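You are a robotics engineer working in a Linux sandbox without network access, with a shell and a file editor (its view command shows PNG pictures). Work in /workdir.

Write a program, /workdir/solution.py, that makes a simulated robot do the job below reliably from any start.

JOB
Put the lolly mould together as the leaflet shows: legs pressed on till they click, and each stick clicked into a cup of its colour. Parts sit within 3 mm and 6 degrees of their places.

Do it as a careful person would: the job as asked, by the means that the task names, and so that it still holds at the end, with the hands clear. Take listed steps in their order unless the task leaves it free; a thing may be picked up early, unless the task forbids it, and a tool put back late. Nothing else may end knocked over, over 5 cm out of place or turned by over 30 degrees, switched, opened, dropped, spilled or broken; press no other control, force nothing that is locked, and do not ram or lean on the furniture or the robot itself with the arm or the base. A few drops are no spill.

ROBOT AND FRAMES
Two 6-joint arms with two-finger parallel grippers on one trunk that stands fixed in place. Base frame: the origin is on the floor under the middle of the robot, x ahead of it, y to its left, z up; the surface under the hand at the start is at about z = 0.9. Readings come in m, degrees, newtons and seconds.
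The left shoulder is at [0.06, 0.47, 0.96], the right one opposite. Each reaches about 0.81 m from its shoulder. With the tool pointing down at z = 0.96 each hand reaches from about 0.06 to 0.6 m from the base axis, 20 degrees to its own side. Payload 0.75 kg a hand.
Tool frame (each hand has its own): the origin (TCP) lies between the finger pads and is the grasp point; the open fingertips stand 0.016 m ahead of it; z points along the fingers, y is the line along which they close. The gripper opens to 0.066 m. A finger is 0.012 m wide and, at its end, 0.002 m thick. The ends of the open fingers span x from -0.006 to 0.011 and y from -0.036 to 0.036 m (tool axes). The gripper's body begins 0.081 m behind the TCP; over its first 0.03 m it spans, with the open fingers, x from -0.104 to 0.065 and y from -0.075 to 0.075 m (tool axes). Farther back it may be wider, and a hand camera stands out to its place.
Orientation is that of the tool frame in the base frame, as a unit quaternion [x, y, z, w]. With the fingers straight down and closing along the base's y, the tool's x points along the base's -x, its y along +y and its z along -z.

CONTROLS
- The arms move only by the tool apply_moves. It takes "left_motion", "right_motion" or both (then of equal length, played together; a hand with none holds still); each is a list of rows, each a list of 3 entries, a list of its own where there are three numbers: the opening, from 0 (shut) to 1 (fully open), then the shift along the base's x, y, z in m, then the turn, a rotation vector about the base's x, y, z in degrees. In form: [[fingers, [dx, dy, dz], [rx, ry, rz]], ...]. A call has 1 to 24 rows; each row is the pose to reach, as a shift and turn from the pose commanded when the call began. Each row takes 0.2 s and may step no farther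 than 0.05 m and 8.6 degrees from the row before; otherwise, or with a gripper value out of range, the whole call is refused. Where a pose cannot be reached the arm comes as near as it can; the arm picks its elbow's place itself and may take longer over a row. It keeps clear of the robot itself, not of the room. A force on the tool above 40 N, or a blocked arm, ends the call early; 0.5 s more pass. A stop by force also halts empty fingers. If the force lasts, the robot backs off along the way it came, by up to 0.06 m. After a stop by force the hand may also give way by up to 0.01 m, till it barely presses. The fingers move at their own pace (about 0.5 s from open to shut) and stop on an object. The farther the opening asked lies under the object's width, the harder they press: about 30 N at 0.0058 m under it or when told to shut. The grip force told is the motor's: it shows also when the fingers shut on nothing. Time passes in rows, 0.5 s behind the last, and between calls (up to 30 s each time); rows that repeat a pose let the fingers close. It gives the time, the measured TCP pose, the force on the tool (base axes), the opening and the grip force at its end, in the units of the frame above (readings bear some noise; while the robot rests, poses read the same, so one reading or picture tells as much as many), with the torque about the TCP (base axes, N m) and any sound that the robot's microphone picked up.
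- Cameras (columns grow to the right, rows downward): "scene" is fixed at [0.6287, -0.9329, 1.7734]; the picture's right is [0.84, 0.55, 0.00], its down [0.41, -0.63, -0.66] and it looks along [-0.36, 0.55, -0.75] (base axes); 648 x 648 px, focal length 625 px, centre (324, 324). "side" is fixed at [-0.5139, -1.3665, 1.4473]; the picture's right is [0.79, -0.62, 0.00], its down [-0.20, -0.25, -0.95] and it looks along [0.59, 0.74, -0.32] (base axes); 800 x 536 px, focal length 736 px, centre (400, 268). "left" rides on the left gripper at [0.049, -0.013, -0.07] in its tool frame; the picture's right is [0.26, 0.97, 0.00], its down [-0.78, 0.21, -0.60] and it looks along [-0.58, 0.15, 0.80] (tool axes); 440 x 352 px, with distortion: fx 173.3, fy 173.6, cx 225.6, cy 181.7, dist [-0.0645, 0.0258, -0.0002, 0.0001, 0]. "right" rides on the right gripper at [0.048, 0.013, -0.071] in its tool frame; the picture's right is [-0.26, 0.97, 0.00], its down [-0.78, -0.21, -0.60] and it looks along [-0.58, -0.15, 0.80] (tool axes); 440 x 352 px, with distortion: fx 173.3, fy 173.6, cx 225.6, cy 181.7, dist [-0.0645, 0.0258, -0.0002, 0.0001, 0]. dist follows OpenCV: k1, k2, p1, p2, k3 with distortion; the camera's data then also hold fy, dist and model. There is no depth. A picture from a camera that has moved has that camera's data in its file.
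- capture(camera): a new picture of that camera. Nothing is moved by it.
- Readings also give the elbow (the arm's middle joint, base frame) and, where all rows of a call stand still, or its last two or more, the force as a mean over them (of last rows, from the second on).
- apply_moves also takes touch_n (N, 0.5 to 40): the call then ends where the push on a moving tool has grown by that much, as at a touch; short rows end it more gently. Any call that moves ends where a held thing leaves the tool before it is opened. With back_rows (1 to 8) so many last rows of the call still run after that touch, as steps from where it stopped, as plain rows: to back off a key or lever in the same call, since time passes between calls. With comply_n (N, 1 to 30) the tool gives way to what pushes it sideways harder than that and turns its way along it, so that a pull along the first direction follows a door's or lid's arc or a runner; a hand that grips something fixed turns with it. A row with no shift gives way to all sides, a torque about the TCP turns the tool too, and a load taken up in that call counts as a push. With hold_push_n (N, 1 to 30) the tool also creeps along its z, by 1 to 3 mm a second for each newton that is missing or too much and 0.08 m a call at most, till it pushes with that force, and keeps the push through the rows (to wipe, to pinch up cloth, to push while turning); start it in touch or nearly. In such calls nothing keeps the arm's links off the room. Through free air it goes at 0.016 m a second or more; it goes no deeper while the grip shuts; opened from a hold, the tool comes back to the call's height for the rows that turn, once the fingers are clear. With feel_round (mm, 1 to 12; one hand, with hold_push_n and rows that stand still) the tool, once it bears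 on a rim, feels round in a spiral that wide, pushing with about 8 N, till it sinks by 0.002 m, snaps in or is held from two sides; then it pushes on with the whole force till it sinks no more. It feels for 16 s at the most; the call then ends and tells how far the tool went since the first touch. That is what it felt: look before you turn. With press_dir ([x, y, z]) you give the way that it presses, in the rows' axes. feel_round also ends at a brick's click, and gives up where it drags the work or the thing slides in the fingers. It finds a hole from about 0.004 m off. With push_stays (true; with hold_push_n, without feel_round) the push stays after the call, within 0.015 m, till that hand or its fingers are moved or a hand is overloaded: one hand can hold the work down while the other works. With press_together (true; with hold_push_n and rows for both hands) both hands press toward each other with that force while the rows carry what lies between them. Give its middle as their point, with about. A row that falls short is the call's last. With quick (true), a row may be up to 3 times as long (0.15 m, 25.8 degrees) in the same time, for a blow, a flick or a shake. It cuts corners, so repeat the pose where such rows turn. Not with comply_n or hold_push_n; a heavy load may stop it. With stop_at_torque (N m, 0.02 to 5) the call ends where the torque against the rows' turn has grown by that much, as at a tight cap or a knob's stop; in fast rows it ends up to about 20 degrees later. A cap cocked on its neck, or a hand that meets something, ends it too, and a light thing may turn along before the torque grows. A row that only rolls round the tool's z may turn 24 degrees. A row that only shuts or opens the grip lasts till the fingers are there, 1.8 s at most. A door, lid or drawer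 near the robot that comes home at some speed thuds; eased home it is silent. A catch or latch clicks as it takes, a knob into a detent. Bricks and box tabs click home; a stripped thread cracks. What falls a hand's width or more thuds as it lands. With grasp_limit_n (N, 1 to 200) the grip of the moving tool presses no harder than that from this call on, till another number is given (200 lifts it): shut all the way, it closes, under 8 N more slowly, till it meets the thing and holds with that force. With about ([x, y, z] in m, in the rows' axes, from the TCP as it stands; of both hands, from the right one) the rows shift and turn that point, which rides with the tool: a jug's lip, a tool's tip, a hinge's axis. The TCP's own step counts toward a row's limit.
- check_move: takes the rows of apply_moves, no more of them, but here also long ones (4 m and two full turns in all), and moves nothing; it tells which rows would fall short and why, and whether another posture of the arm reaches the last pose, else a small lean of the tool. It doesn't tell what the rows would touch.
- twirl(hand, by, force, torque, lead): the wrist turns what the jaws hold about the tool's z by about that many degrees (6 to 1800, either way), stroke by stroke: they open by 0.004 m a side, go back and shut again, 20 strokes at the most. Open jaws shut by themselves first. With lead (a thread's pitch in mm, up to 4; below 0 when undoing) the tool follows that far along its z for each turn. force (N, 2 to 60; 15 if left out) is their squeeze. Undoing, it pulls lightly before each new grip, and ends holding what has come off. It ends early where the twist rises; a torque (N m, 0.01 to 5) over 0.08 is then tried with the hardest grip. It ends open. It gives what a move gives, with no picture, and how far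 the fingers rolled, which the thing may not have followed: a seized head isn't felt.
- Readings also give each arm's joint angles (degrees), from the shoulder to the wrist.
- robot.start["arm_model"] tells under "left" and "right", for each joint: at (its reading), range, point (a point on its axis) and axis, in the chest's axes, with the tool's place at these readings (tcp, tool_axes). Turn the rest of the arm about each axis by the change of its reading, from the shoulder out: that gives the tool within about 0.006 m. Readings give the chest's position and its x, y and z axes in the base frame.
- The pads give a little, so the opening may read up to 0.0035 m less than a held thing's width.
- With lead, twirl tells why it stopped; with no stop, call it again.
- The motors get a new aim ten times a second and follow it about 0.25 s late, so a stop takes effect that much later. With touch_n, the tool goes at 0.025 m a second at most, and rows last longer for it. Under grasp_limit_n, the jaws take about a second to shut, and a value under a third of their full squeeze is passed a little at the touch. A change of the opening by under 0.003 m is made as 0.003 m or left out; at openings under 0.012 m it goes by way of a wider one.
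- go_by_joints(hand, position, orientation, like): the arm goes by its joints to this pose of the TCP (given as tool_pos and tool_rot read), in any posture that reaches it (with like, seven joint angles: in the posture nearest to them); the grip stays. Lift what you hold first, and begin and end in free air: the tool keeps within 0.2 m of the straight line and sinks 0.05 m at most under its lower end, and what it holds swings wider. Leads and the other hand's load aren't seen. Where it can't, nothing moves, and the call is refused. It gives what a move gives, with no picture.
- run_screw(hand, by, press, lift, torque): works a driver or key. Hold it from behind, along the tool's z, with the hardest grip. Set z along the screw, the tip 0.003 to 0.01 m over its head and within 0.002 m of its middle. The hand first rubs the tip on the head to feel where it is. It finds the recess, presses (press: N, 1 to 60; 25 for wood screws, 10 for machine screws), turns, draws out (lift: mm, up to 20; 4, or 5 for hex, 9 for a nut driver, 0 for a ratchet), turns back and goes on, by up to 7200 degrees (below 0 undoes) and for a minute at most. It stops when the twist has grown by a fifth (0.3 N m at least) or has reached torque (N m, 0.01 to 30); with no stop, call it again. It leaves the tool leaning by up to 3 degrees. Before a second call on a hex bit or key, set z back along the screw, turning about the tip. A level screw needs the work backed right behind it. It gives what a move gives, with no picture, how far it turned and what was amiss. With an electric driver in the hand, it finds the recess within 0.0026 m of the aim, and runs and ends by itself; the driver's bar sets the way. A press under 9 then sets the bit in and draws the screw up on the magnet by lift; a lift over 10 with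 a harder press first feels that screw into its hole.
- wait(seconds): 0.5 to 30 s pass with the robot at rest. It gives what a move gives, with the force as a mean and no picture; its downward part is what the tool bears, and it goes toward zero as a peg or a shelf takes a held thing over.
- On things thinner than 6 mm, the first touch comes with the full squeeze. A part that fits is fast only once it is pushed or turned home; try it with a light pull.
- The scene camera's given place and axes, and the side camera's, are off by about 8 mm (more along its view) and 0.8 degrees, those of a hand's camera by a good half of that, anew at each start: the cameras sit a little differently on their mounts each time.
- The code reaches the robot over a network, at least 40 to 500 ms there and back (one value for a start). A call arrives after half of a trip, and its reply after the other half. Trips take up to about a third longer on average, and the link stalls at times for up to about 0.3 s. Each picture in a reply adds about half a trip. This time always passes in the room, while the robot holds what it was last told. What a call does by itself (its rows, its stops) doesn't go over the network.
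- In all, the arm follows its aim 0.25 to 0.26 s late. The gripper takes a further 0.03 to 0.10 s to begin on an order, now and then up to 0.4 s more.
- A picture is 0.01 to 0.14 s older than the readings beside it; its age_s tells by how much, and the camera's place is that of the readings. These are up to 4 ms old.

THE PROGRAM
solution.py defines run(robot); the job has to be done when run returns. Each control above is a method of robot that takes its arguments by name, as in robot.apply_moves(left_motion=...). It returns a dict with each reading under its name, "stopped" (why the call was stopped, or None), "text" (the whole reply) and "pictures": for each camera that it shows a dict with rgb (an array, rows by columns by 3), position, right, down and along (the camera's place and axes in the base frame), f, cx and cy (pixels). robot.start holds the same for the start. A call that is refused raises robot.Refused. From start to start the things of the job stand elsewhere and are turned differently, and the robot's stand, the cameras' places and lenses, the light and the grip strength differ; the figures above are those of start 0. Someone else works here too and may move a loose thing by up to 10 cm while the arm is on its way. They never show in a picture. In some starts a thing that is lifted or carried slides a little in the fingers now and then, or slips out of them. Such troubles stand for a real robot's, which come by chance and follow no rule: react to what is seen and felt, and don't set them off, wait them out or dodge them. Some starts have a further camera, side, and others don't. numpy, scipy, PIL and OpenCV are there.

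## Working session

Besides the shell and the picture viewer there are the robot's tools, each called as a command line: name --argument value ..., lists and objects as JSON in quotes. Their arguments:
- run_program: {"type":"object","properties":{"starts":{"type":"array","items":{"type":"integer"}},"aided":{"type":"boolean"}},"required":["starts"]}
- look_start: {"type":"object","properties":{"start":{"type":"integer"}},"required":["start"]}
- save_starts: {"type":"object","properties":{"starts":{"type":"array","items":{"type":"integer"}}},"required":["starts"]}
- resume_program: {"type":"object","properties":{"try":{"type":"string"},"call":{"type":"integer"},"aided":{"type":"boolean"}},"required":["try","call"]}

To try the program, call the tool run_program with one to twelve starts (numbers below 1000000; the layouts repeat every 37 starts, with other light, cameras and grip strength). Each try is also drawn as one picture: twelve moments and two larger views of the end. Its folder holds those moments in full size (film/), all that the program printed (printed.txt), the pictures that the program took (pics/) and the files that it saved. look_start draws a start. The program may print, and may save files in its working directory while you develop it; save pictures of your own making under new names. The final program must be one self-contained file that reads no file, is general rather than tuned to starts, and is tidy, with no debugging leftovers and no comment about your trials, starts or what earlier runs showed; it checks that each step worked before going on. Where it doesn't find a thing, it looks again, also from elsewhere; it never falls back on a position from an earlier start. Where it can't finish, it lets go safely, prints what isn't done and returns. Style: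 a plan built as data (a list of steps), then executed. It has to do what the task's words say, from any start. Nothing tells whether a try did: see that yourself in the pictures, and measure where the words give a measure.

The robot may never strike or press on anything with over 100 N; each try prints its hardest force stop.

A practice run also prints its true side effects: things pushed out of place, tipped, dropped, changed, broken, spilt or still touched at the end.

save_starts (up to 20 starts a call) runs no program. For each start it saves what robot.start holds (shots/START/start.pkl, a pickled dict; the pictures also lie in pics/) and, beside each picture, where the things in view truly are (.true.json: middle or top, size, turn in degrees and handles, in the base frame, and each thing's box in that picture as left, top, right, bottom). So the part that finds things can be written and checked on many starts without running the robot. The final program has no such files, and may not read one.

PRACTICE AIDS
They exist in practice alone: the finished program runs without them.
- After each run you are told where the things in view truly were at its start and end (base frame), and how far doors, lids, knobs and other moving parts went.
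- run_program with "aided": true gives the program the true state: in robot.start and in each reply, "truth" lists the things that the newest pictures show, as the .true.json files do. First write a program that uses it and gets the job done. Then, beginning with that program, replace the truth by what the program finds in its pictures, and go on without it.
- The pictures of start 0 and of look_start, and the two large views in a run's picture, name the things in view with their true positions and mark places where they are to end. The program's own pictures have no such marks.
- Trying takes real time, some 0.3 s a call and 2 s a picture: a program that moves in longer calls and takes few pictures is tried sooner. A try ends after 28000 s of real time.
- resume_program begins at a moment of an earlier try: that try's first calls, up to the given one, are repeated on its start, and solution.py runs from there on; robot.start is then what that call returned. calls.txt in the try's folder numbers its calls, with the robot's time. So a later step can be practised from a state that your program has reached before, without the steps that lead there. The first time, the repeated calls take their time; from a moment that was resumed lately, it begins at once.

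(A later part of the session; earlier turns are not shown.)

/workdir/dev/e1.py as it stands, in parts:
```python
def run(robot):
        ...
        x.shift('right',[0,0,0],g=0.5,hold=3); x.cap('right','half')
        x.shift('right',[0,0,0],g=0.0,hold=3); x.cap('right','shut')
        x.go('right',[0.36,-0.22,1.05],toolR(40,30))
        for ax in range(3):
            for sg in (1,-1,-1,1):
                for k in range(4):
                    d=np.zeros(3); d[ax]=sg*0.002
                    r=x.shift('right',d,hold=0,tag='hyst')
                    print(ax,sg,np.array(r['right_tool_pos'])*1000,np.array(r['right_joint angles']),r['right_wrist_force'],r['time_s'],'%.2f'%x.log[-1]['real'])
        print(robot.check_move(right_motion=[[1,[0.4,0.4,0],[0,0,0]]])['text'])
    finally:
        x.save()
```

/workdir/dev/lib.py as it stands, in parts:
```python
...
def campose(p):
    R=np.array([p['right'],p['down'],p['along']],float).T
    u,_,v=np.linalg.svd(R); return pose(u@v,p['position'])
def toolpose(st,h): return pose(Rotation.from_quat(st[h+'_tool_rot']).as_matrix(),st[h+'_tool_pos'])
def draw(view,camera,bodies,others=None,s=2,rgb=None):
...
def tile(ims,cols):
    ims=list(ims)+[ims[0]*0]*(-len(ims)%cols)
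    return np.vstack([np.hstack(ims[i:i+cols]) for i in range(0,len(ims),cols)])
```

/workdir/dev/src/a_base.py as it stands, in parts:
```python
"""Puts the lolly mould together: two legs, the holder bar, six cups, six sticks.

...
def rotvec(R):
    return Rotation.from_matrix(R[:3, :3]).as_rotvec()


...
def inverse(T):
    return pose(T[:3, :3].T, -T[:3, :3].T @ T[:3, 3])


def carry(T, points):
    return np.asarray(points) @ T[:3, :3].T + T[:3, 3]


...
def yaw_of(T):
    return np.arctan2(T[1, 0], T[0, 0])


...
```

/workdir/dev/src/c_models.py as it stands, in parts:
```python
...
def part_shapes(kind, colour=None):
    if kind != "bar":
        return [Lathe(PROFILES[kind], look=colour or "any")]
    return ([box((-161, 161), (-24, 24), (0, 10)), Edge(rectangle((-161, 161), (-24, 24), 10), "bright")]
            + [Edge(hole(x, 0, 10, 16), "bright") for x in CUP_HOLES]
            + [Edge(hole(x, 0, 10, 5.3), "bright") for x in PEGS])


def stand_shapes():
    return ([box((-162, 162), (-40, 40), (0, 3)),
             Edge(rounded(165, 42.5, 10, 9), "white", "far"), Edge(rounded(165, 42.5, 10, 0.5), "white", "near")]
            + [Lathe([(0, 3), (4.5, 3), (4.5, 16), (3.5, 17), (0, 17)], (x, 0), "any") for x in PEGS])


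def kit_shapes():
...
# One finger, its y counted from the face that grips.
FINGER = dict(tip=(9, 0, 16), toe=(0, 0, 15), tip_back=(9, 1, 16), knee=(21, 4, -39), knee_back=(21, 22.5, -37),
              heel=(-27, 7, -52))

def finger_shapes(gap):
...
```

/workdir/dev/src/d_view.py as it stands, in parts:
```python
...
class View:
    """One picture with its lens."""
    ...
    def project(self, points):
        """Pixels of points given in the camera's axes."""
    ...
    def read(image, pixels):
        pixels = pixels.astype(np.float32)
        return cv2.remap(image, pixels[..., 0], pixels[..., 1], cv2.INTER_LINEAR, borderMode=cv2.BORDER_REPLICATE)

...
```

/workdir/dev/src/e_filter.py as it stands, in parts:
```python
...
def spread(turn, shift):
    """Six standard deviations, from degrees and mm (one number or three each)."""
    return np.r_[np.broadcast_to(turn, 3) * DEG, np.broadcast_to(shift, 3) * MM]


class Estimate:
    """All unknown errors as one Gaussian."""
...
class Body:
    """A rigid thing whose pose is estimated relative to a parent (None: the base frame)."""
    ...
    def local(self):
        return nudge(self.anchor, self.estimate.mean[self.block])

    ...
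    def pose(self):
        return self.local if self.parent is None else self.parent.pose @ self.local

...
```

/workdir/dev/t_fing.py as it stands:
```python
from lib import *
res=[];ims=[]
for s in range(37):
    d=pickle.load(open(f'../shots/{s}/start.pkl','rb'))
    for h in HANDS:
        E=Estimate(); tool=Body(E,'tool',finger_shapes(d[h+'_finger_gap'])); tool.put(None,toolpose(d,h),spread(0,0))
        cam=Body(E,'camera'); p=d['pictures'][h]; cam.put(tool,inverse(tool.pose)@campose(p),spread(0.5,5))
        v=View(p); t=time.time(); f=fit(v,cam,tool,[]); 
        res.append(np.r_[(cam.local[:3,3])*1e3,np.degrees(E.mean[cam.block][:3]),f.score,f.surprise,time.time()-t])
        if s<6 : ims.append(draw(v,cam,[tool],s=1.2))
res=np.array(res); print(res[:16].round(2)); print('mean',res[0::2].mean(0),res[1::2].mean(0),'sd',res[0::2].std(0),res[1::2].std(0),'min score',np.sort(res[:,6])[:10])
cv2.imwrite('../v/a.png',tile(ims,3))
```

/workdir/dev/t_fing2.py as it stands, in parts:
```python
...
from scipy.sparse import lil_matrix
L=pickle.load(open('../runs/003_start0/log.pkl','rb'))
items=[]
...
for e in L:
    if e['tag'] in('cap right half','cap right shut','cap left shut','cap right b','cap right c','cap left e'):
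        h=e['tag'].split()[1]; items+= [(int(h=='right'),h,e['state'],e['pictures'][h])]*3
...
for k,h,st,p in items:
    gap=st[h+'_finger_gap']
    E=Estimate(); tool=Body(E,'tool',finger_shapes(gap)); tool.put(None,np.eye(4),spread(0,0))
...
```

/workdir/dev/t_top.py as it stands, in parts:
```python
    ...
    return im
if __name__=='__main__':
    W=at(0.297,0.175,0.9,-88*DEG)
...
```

```bash
cd /workdir/dev; python3 - <<'E'
import re
s=open('src/c_models.py').read()
s=s.replace("""FINGER = dict(tip=(9, 0, 16), toe=(0, 0, 15), tip_back=(9, 1, 16), knee=(21, 4, -39), knee_back=(21, 22.5, -37),
              heel=(-27, 7, -52))""","""FINGER = dict(tip=(9, 0.07, 15.5), toe=(-0.9, -0.18, 14.9), tip_back=(9, 0.44, 15.5), knee=(20, 4, -39),
              knee_back=(19.8, 22.7, -37.2), heel=(-24.7, 6.16, -52.9))""")
open('src/c_models.py','w').write(s)
E
python3 t_fing.py | tail -3
python3 - <<'E'
from lib import *
L=pickle.load(open('../runs/003_start0/log.pkl','rb'))
ims=[]
for d in L:
    if d['tag'] in ('cap left a','cap left b','cap left c','cap left d','cap left e','cap right b','cap right c','cap right d','cap right e'):
        p=list(d['pictures'].values())[0]
        im=np.ascontiguousarray(p['rgb'][...,::-1]); cv2.putText(im,d['tag'],(5,20),0,0.6,(0,0,255),2); ims.append(im)
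cv2.imwrite('../v/a.png',tile(ims,3))
E
```

```text
 [ 48.2  -12.38 -73.82   0.14   0.13   0.2    0.97   0.72   0.51]
 [ 48.94  14.19 -77.72  -0.28   0.14  -0.17   0.99   1.33   0.87]]
mean [ 48.095 -12.39  -71.75    0.021   0.191  -0.022   0.989   1.644   0.582] [ 47.851  13.174 -71.303  -0.047  -0.035   0.157   0.966   1.53    0.533] sd [3.748 2.653 5.013 0.227 0.272 0.309 0.011 0.621 0.221] [2.86  2.818 4.539 0.26  0.251 0.283 0.018 0.432 0.236] min score [0.925 0.932 0.936 0.937 0.938 0.943 0.948 0.949 0.953 0.953]
```

View /workdir/v/a.png

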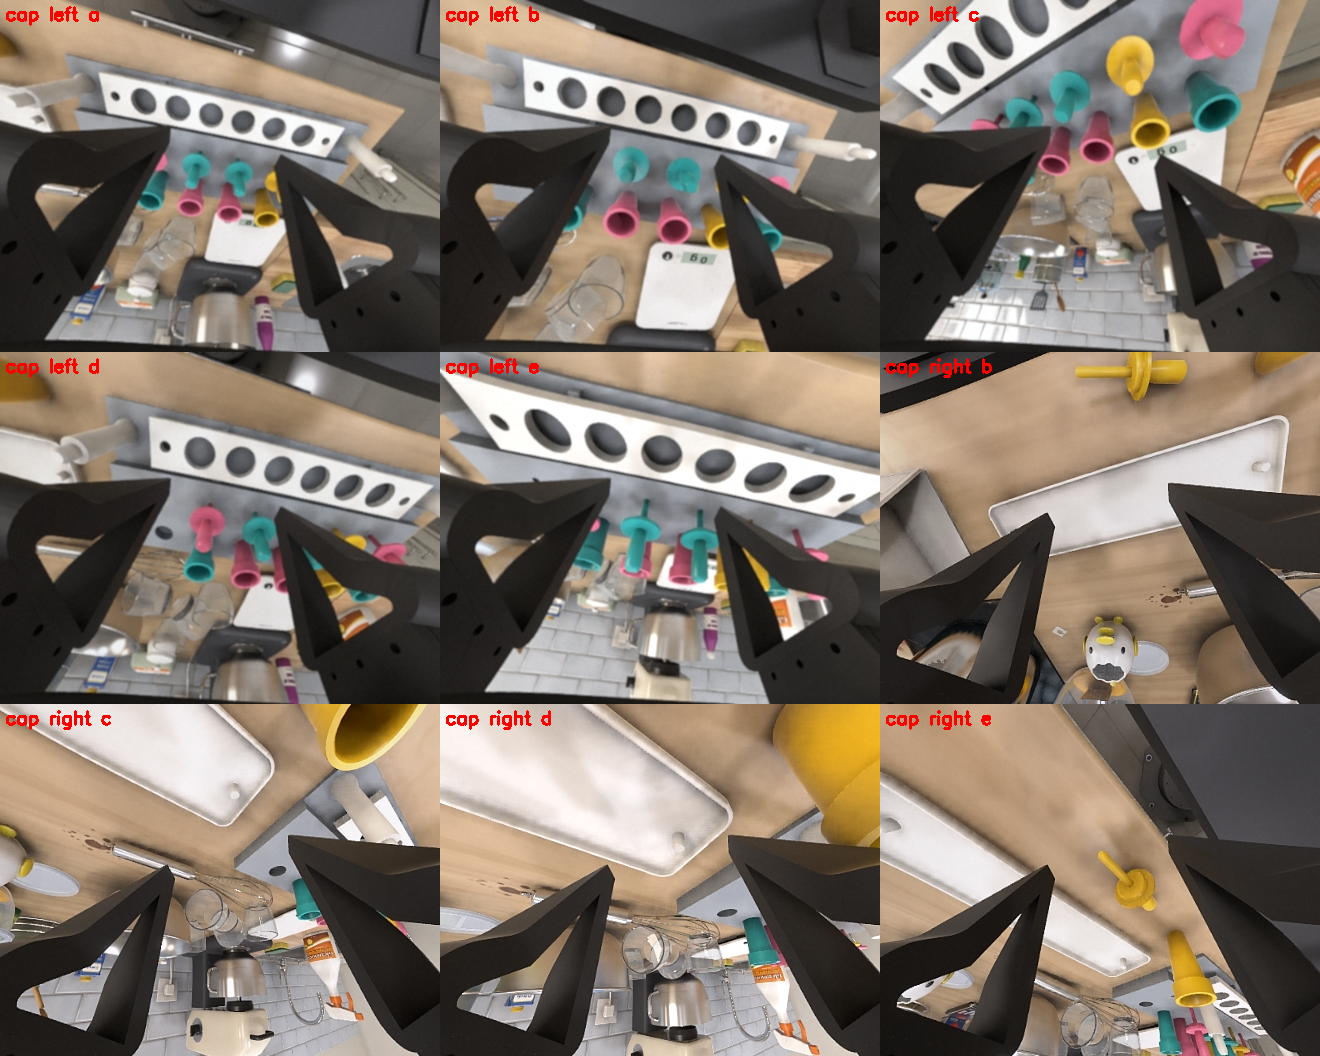

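```bash
cd /workdir/dev; cat >> lib.py <<'E'
def truth_pose(t):
    kind={'mould stand':'stand','holder bar':'bar','lolly cup':'cup','lolly stick':'stick','stand leg':'leg'}.get(t['name'])
    if kind is None: return None,None
    R=rot([0,0,t['yaw']*DEG])
    if kind=='stick' and t['tilt']>30: R=None
    c=np.array(t['centre'],float)
    if R is None: return kind,None
    h={'stand':17,'bar':10,'cup':78,'stick':95,'leg':98}[kind]
    return kind,pose(R,c-UP*h*MM/2)
def colour_of(view,campose_,T,h):
    px=view.project(carry(inverse(campose_),carry(T,np.array([[0,0,z] for z in np.linspace(.03,h,6)]))))
    return px
E
cat > t_world.py <<'E'
from lib import *
CUPC={150:'yellow',90:'teal',30:'pink',-30:'pink',-90:'yellow',-150:'teal'}
STC={150:'yellow',90:'pink',30:'teal',-30:'teal',-90:'yellow',-150:'pink'}
def world_from(E,truth):
    B=[]
    bar=[truth_pose(t)[1] for t in truth if t['name']=='holder bar'][0]
    K=pose(bar[:3,:3],[bar[0,3],bar[1,3],TABLE])
    if K[1,0]>0: K=K@at(yaw=np.pi)
    kit=Body(E,'kit',kit_shapes()); kit.put(None,K,spread([0,0,.3],[.3,.3,0])); B.append(kit)
    for t in truth:
        k,T=truth_pose(t)
        if T is None: continue
        if k=='stand':
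            b=Body(E,k,stand_shapes()); b.put(None,at(T[0,3],T[1,3],TABLE,yaw_of(T)),spread([0,0,.3],[.3,.3,0])); B.append(b); continue
        loc=inverse(K)@T; x,y,z=loc[:3,3]/MM
        if k=='bar': b=Body(E,k,part_shapes(k)); b.put(kit,at(0,0,14*MM),spread(0,0))
        elif k=='leg': b=Body(E,k,part_shapes(k)); b.put(kit,at(np.sign(x)*.191,-.003,.006),spread(0.2,0.3))
        else:
            s=min(KIT_SLOTS,key=lambda v:abs(v-x)); row=KIT_CUP_ROW if k=='cup' else KIT_STICK_ROW
            if abs(s-x)<4 and abs(y-row)<4:
                c=(CUPC if k=='cup' else STC)[s]; b=Body(E,k,part_shapes(k,c),c); b.put(kit,at(s*MM,row*MM,.004),spread(0.2,0.3))
            else:
                b=Body(E,k,part_shapes(k,'yellow'),'yellow'); b.put(None,at(T[0,3],T[1,3],TABLE),spread(0,[.3,.3,0]))
        B.append(b)
    return B
if __name__=='__main__':
  L=pickle.load(open('../runs/003_start0/log.pkl','rb'))
  ims=[]
  for d in L[1:]:
    if 'pictures' not in d: continue
    h,p=list(d['pictures'].items())[0]; st=d['state']
    E=Estimate(); B=world_from(E,d['truth'])
    T=toolpose(st,h)
    tool=Body(E,'tool',finger_shapes(st[h+'_finger_gap'])); tool.put(None,T,spread(2.5,6))
    cam=Body(E,'camera'); cam.put(tool,inverse(T)@campose(p),spread(0.3,5))
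    v=View(p); t=time.time(); out=[]
    f=fit(v,cam,tool,[]); out.append('F %.2f'%f.score)
    order=sorted(B,key=lambda b:{'bar':0 if h=='left' else 2,'stand':1}.get(b.kind,3))
    for b in order:
        f=fit(v,cam,b,B+[tool])
        if f.count>10: out.append('%s %.2f/%.1f'%(b.kind[:3],f.score,f.surprise))
    e=tool.pose; print(d['tag'],'dt',(e[:3,3]-T[:3,3])*1e3,'dr',np.degrees(rotvec(e[:3,:3]@T[:3,:3].T)),'cam',cam.local[:3,3]*1e3,'q',st[h+'_joint angles'],'%.1fs'%(time.time()-t)); print('    ',' '.join(out))
    if d['tag'] in ('cap left b','cap left e','cap right b','cap right d'): ims.append(draw(v,cam,B+[tool],s=1.8,rgb=p['rgb']))
  cv2.imwrite('../v/a.png',tile(ims,2))
E
python3 t_world.py
```

```text
cap left  dt [-3.346 -6.189 -0.944] dr [-0.766 -3.453 -0.968] cam [ 47.248 -11.807 -78.794] q [60.0, 14.1, 0.0, 60.3, 0.1, 106.9, 59.8] 8.8s
     F 0.99 bar 1.00/1.4 sta 0.65/0.6 kit 0.54/2.9 cup 0.74/0.5 cup 0.64/3.9 cup 0.59/0.5 cup 0.70/0.9 leg 0.86/1.4 leg 0.71/0.9 sti 1.00/0.3 sti 0.89/0.3 sti 1.00/0.5
cap right a dt [  3.946 -10.212   4.692] dr [ 0.787 -0.735  0.368] cam [ 46.499  11.362 -69.193] q [46.3, -10.2, 0.0, 93.7, 0.2, 96.3, 46.1] 7.0s
     F 0.94 sta 0.99/1.1 kit 0.56/2.9 cup 0.71/2.4 leg 0.71/1.3
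cap left a dt [ 1.124 -5.276 -0.486] dr [-0.439 -2.615 -1.253] cam [ 47.171 -11.773 -78.794] q [54.5, 0.5, 0.0, 85.7, 0.2, 93.6, 54.6] 4.5s
     F 0.95 bar 1.00/1.4 kit 0.46/4.4 cup 0.58/1.2 cup 0.92/0.5 cup 0.53/0.8 cup 0.71/0.8 leg 0.79/2.4 leg 0.62/1.6 sti 0.73/0.4 sti 0.74/0.9
cap left b dt [ 3.029 -3.831 -4.871] dr [-0.133 -1.242 -0.766] cam [ 47.13  -11.736 -78.828] q [40.9, 18.1, 0.0, 67.9, 14.0, 108.9, 43.8] 3.4s
     F 0.92 bar 1.00/1.6 kit 0.76/3.7 cup 0.69/2.9 cup 0.86/3.2 cup 0.47/1.3 cup 0.50/1.4 leg 0.56/4.7 leg 0.52/0.7 sti 0.88/1.8 sti 0.97/2.1
cap left c dt [-1.639 -4.414  1.055] dr [ 0.558 -3.975 -1.674] cam [ 47.382 -11.745 -78.93 ] q [36.3, -7.5, 0.0, 99.8, -0.2, 72.6, 0.8] 6.2s
     F 0.94 bar 1.00/1.4 kit 0.63/3.8 cup 0.48/0.8 cup 0.83/0.6 cup 0.74/1.1 cup 0.38/0.8 leg 0.00/0.0 sti 0.91/1.3 sti 0.54/3.1 sti 0.95/1.3 sti 0.65/3.0 sti 0.78/2.0
cap left d dt [ 0.509 -6.622 -0.792] dr [-0.695 -2.371 -1.253] cam [ 47.267 -11.742 -78.761] q [57.2, 16.3, 0.0, 72.2, -0.2, 91.8, 57.3] 4.8s
     F 0.99 bar 1.00/1.5 kit 0.40/1.9 cup 0.71/1.3 cup 0.62/0.8 cup 0.72/1.9 cup 0.64/1.0 leg 0.59/1.8 sti 0.72/0.3 sti 0.80/0.9 sti 0.67/0.7
cap left e dt [-2.157 -8.458  2.304] dr [-0.599 -2.442 -2.745] cam [ 47.222 -11.803 -78.631] q [61.7, -1.2, 0.0, 107.5, -19.4, 65.3, 68.7] 3.6s
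     F 0.97 bar 1.00/2.0 kit 0.16/4.0 cup 0.81/3.3 cup 0.77/1.3 cup 0.71/0.7 cup 0.83/0.2 sti 0.75/0.3 sti 0.77/0.9
cap left f dt [2.942 1.051 0.379] dr [ 1.514 -2.677 -1.265] cam [ 47.18  -11.699 -78.661] q [19.8, -30.2, 0.0, 117.8, 0.3, 92.3, 19.6] 4.8s
     F 0.97 bar 0.99/1.5 kit 0.50/3.0 cup 0.92/2.2 leg 0.69/1.0 sti 0.75/0.6
cap left shut dt [3.917 1.17  4.315] dr [ 1.17  -1.851 -1.298] cam [ 46.798 -11.814 -73.223] q [19.8, -30.1, 0.0, 117.9, 0.3, 92.3, 19.6] 3.4s
     F 0.49 bar 1.00/1.6 kit 0.42/2.7 cup 1.00/0.3 cup 0.86/0.4 leg 0.67/1.7 sti 0.71/1.0 sti 1.00/0.4 sti 0.65/1.3
cap right b dt [ 1.388 -8.496  9.939] dr [-2.261 -2.173  0.509] cam [ 46.53   11.385 -69.223] q [32.0, 11.0, 0.0, 83.0, 8.1, 98.9, 32.2] 5.7s
     F 0.97 sta 0.85/2.5
cap right c dt [ 0.971  2.03  -0.62 ] dr [ 0.271 -2.273  1.096] cam [ 46.464  11.344 -69.108] q [48.2, 5.3, 0.0, 91.6, 0.7, 63.0, -2.8] 3.0s
     F 0.97 sta 0.84/1.0 bar 1.00/1.3 kit 0.44/3.4 cup 0.31/4.2 cup 0.82/2.0 leg 0.73/0.9
cap right d dt [-3.763  1.475  1.702] dr [ 0.556 -2.703  1.61 ] cam [ 46.481  11.382 -69.17 ] q [48.3, 8.2, 0.0, 101.6, 0.7, 50.0, -1.8] 4.9s
     F 0.99 sta 0.92/1.4 kit 0.61/6.5 cup 0.00/0.1 cup 0.73/1.7
cap right e dt [ 1.725 -0.061  2.639] dr [-0.502 -0.672  1.234] cam [ 46.508  11.384 -69.32 ] q [47.7, -11.6, 0.0, 118.9, -0.2, 73.5, -12.3] 4.6s
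     F 0.98 sta 0.67/1.2 bar 1.00/1.0 kit 0.36/4.3 cup 0.71/3.0 cup 0.41/1.1 leg 0.72/3.0 sti 0.58/1.4
cap right half dt [-4.074 -6.105 -1.93 ] dr [-0.064 -2.685  1.692] cam [ 45.911  11.314 -68.548] q [47.7, -11.6, 0.0, 118.9, -0.3, 73.5, -12.3] 2.3s
     F 0.99 sta 0.77/2.7 kit 0.44/4.3 cup 0.35/2.1 cup 0.94/3.2
cap right shut dt [-6.832  2.556  2.028] dr [ 0.231 -2.593  2.508] cam [ 46.117  10.832 -68.325] q [47.7, -11.5, 0.0, 118.9, -0.1, 73.3, -12.3] 1.4s
     F 0.52 sta 0.76/1.9
```

View /workdir/v/a.png

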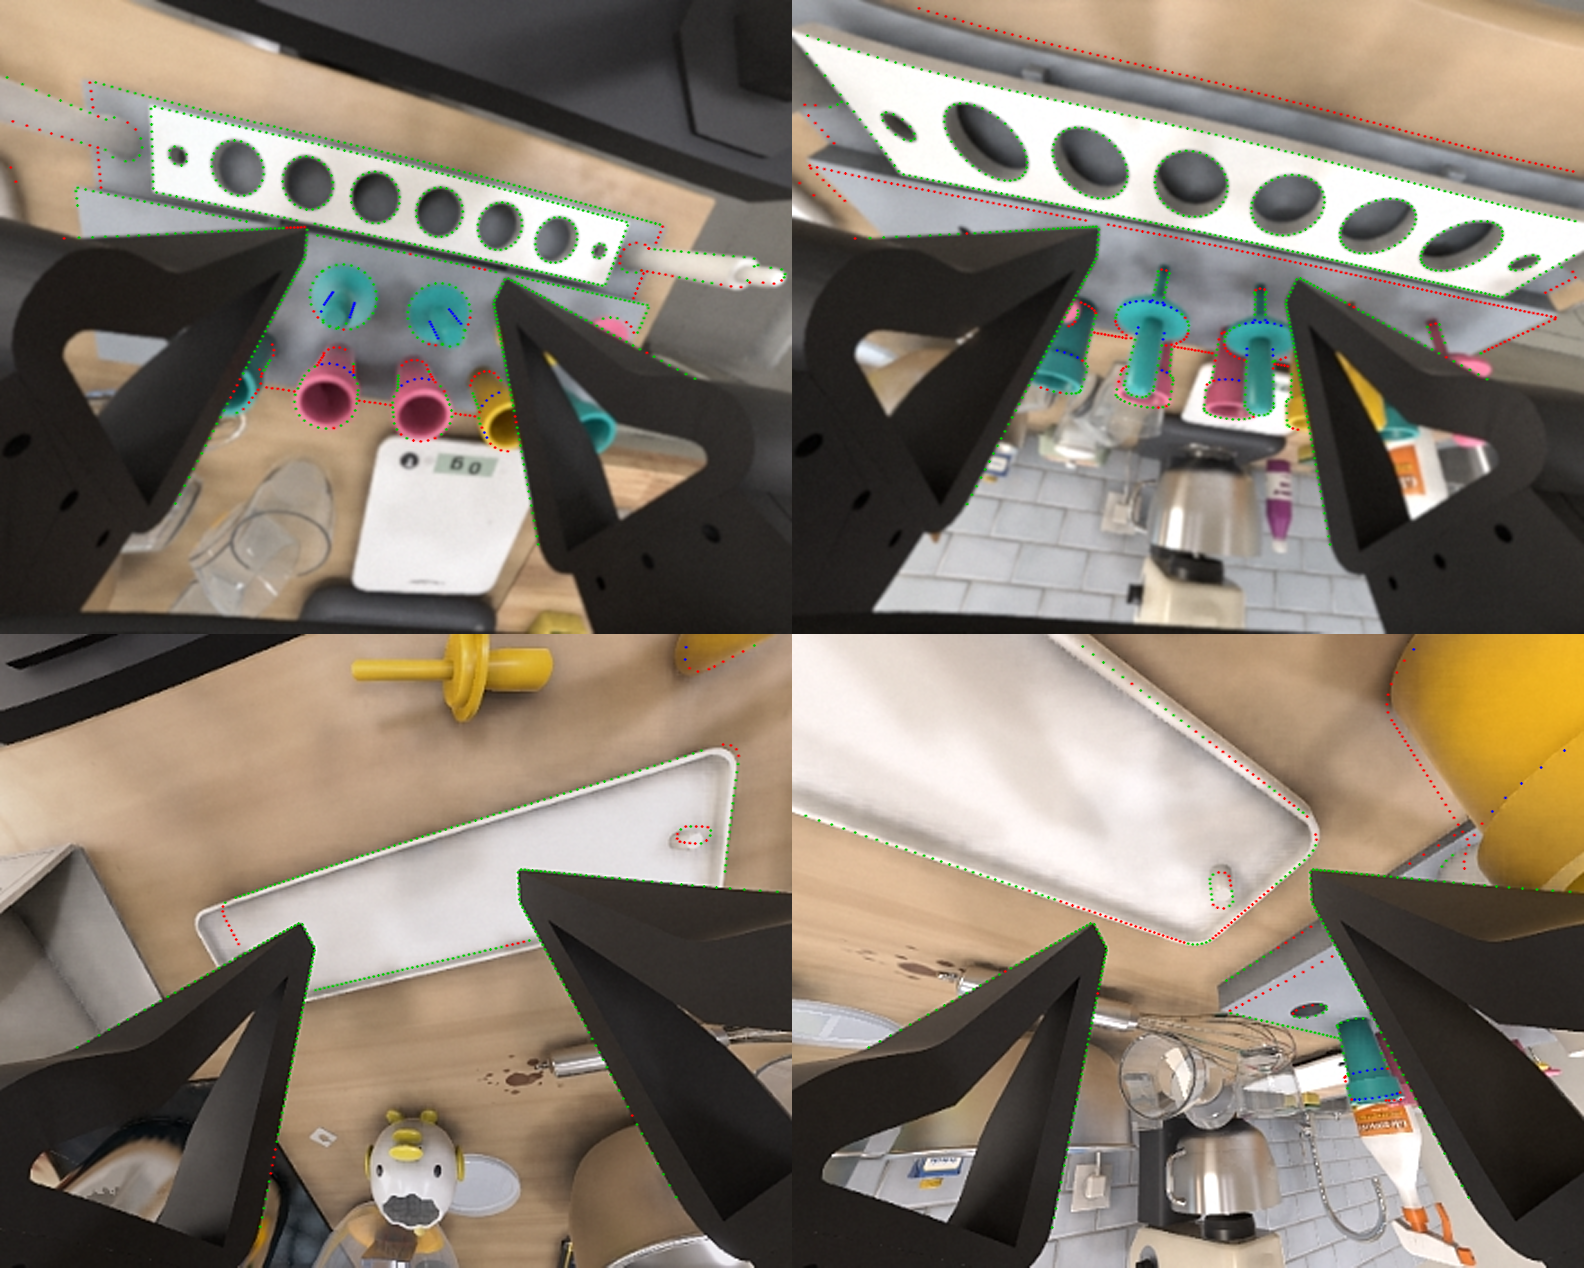

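```bash
cd /workdir/dev; python3 - <<'E'
from lib import *
L=pickle.load(open('../runs/003_start0/log.pkl','rb'))
P={d['tag']:list(d['pictures'].values())[0]['rgb'] for d in L if 'pictures' in d}
def crop(t,x,y,w=110,h=88,s=4): return cv2.resize(np.ascontiguousarray(P[t][y:y+h,x:x+w,::-1]),None,fx=s,fy=s,interpolation=cv2.INTER_CUBIC)
ims=[crop('cap right d',195,85),crop('cap right b',190,0),crop('cap right b',320,50),crop('cap right c',290,50),crop('cap right e',200,130),crop('cap right e',260,215),crop('cap left d',50,40),crop('cap left b',330,110),crop('cap left c',215,25)]
cv2.imwrite('../v/a.png',tile(ims,3))
E
```

```text
(no output)
```

View /workdir/v/a.png

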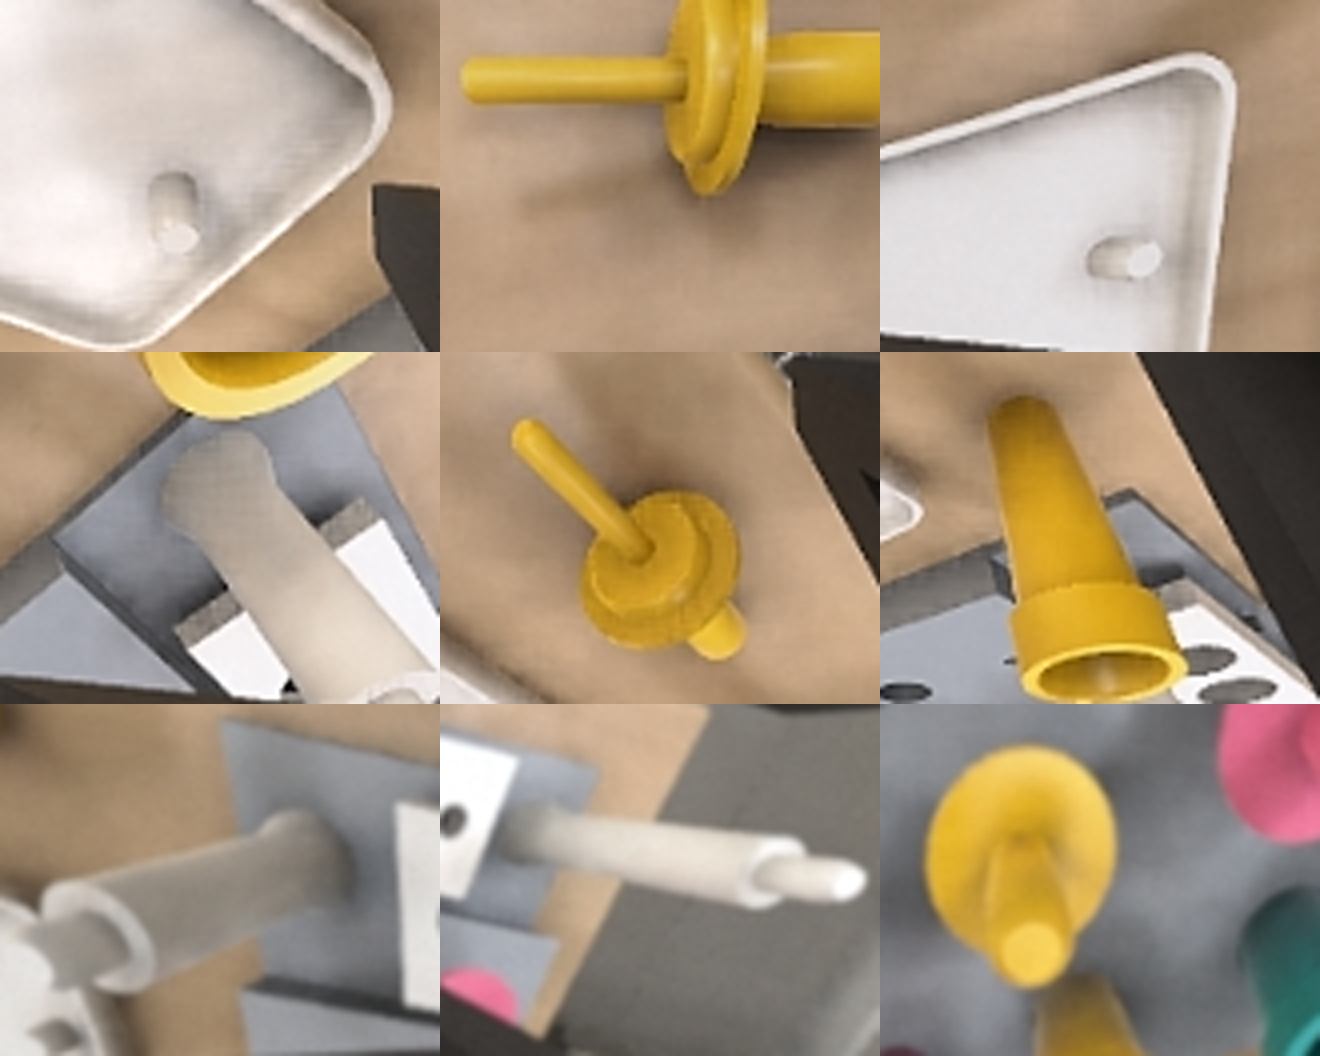

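```bash
cd /workdir/dev; python3 -m cProfile -s tottime t_world.py 2>&1 | grep -A22 'function calls' | cut -c1-150; nproc; uptime
```

```text
         5300397 function calls (5179683 primitive calls) in 52.098 seconds

   Ordered by: internal time

   ncalls  tottime  percall  cumtime  percall filename:lineno(function)
     4554   16.438    0.004   17.592    0.004 d_view.py:30(project)
    29637    5.534    0.000    5.540    0.000 a_base.py:52(carry)
    10177    4.422    0.000    5.014    0.000 numeric.py:1556(cross)
      116    4.240    0.037   38.433    0.331 e_filter.py:126(coarse_motion)
   243001    4.224    0.000    4.224    0.000 {method 'reduce' of 'numpy.ufunc' objects}
    11385    3.362    0.000    5.598    0.000 b_shapes.py:43(hides)
       39    3.233    0.083    7.264    0.186 d_view.py:69(agreement)
    30429    1.063    0.000    1.063    0.000 {Rodrigues}
    52471    0.941    0.000    0.942    0.000 _methods.py:98(_clip)
      942    0.532    0.001    1.436    0.002 d_view.py:46(contains)
    55680    0.460    0.000    0.525    0.000 shape_base.py:380(stack)
    66463    0.432    0.000    1.005    0.000 _linalg.py:2623(norm)
      715    0.421    0.001    1.196    0.002 b_shapes.py:17(outline)
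      903    0.356    0.000   10.648    0.012 e_filter.py:72(__init__)
    33497    0.321    0.000    0.321    0.000 {method 'astype' of 'numpy.ndarray' objects}
     6056    0.319    0.000    0.540    0.000 b_shapes.py:80(hides)
      255    0.263    0.001   49.909    0.196 e_filter.py:149(fit)
    29949    0.243    0.000    1.753    0.000 a_base.py:56(nudge)
2
 09:27:49 up  1:02,  0 users,  load average: 0.69, 0.43, 0.26
```

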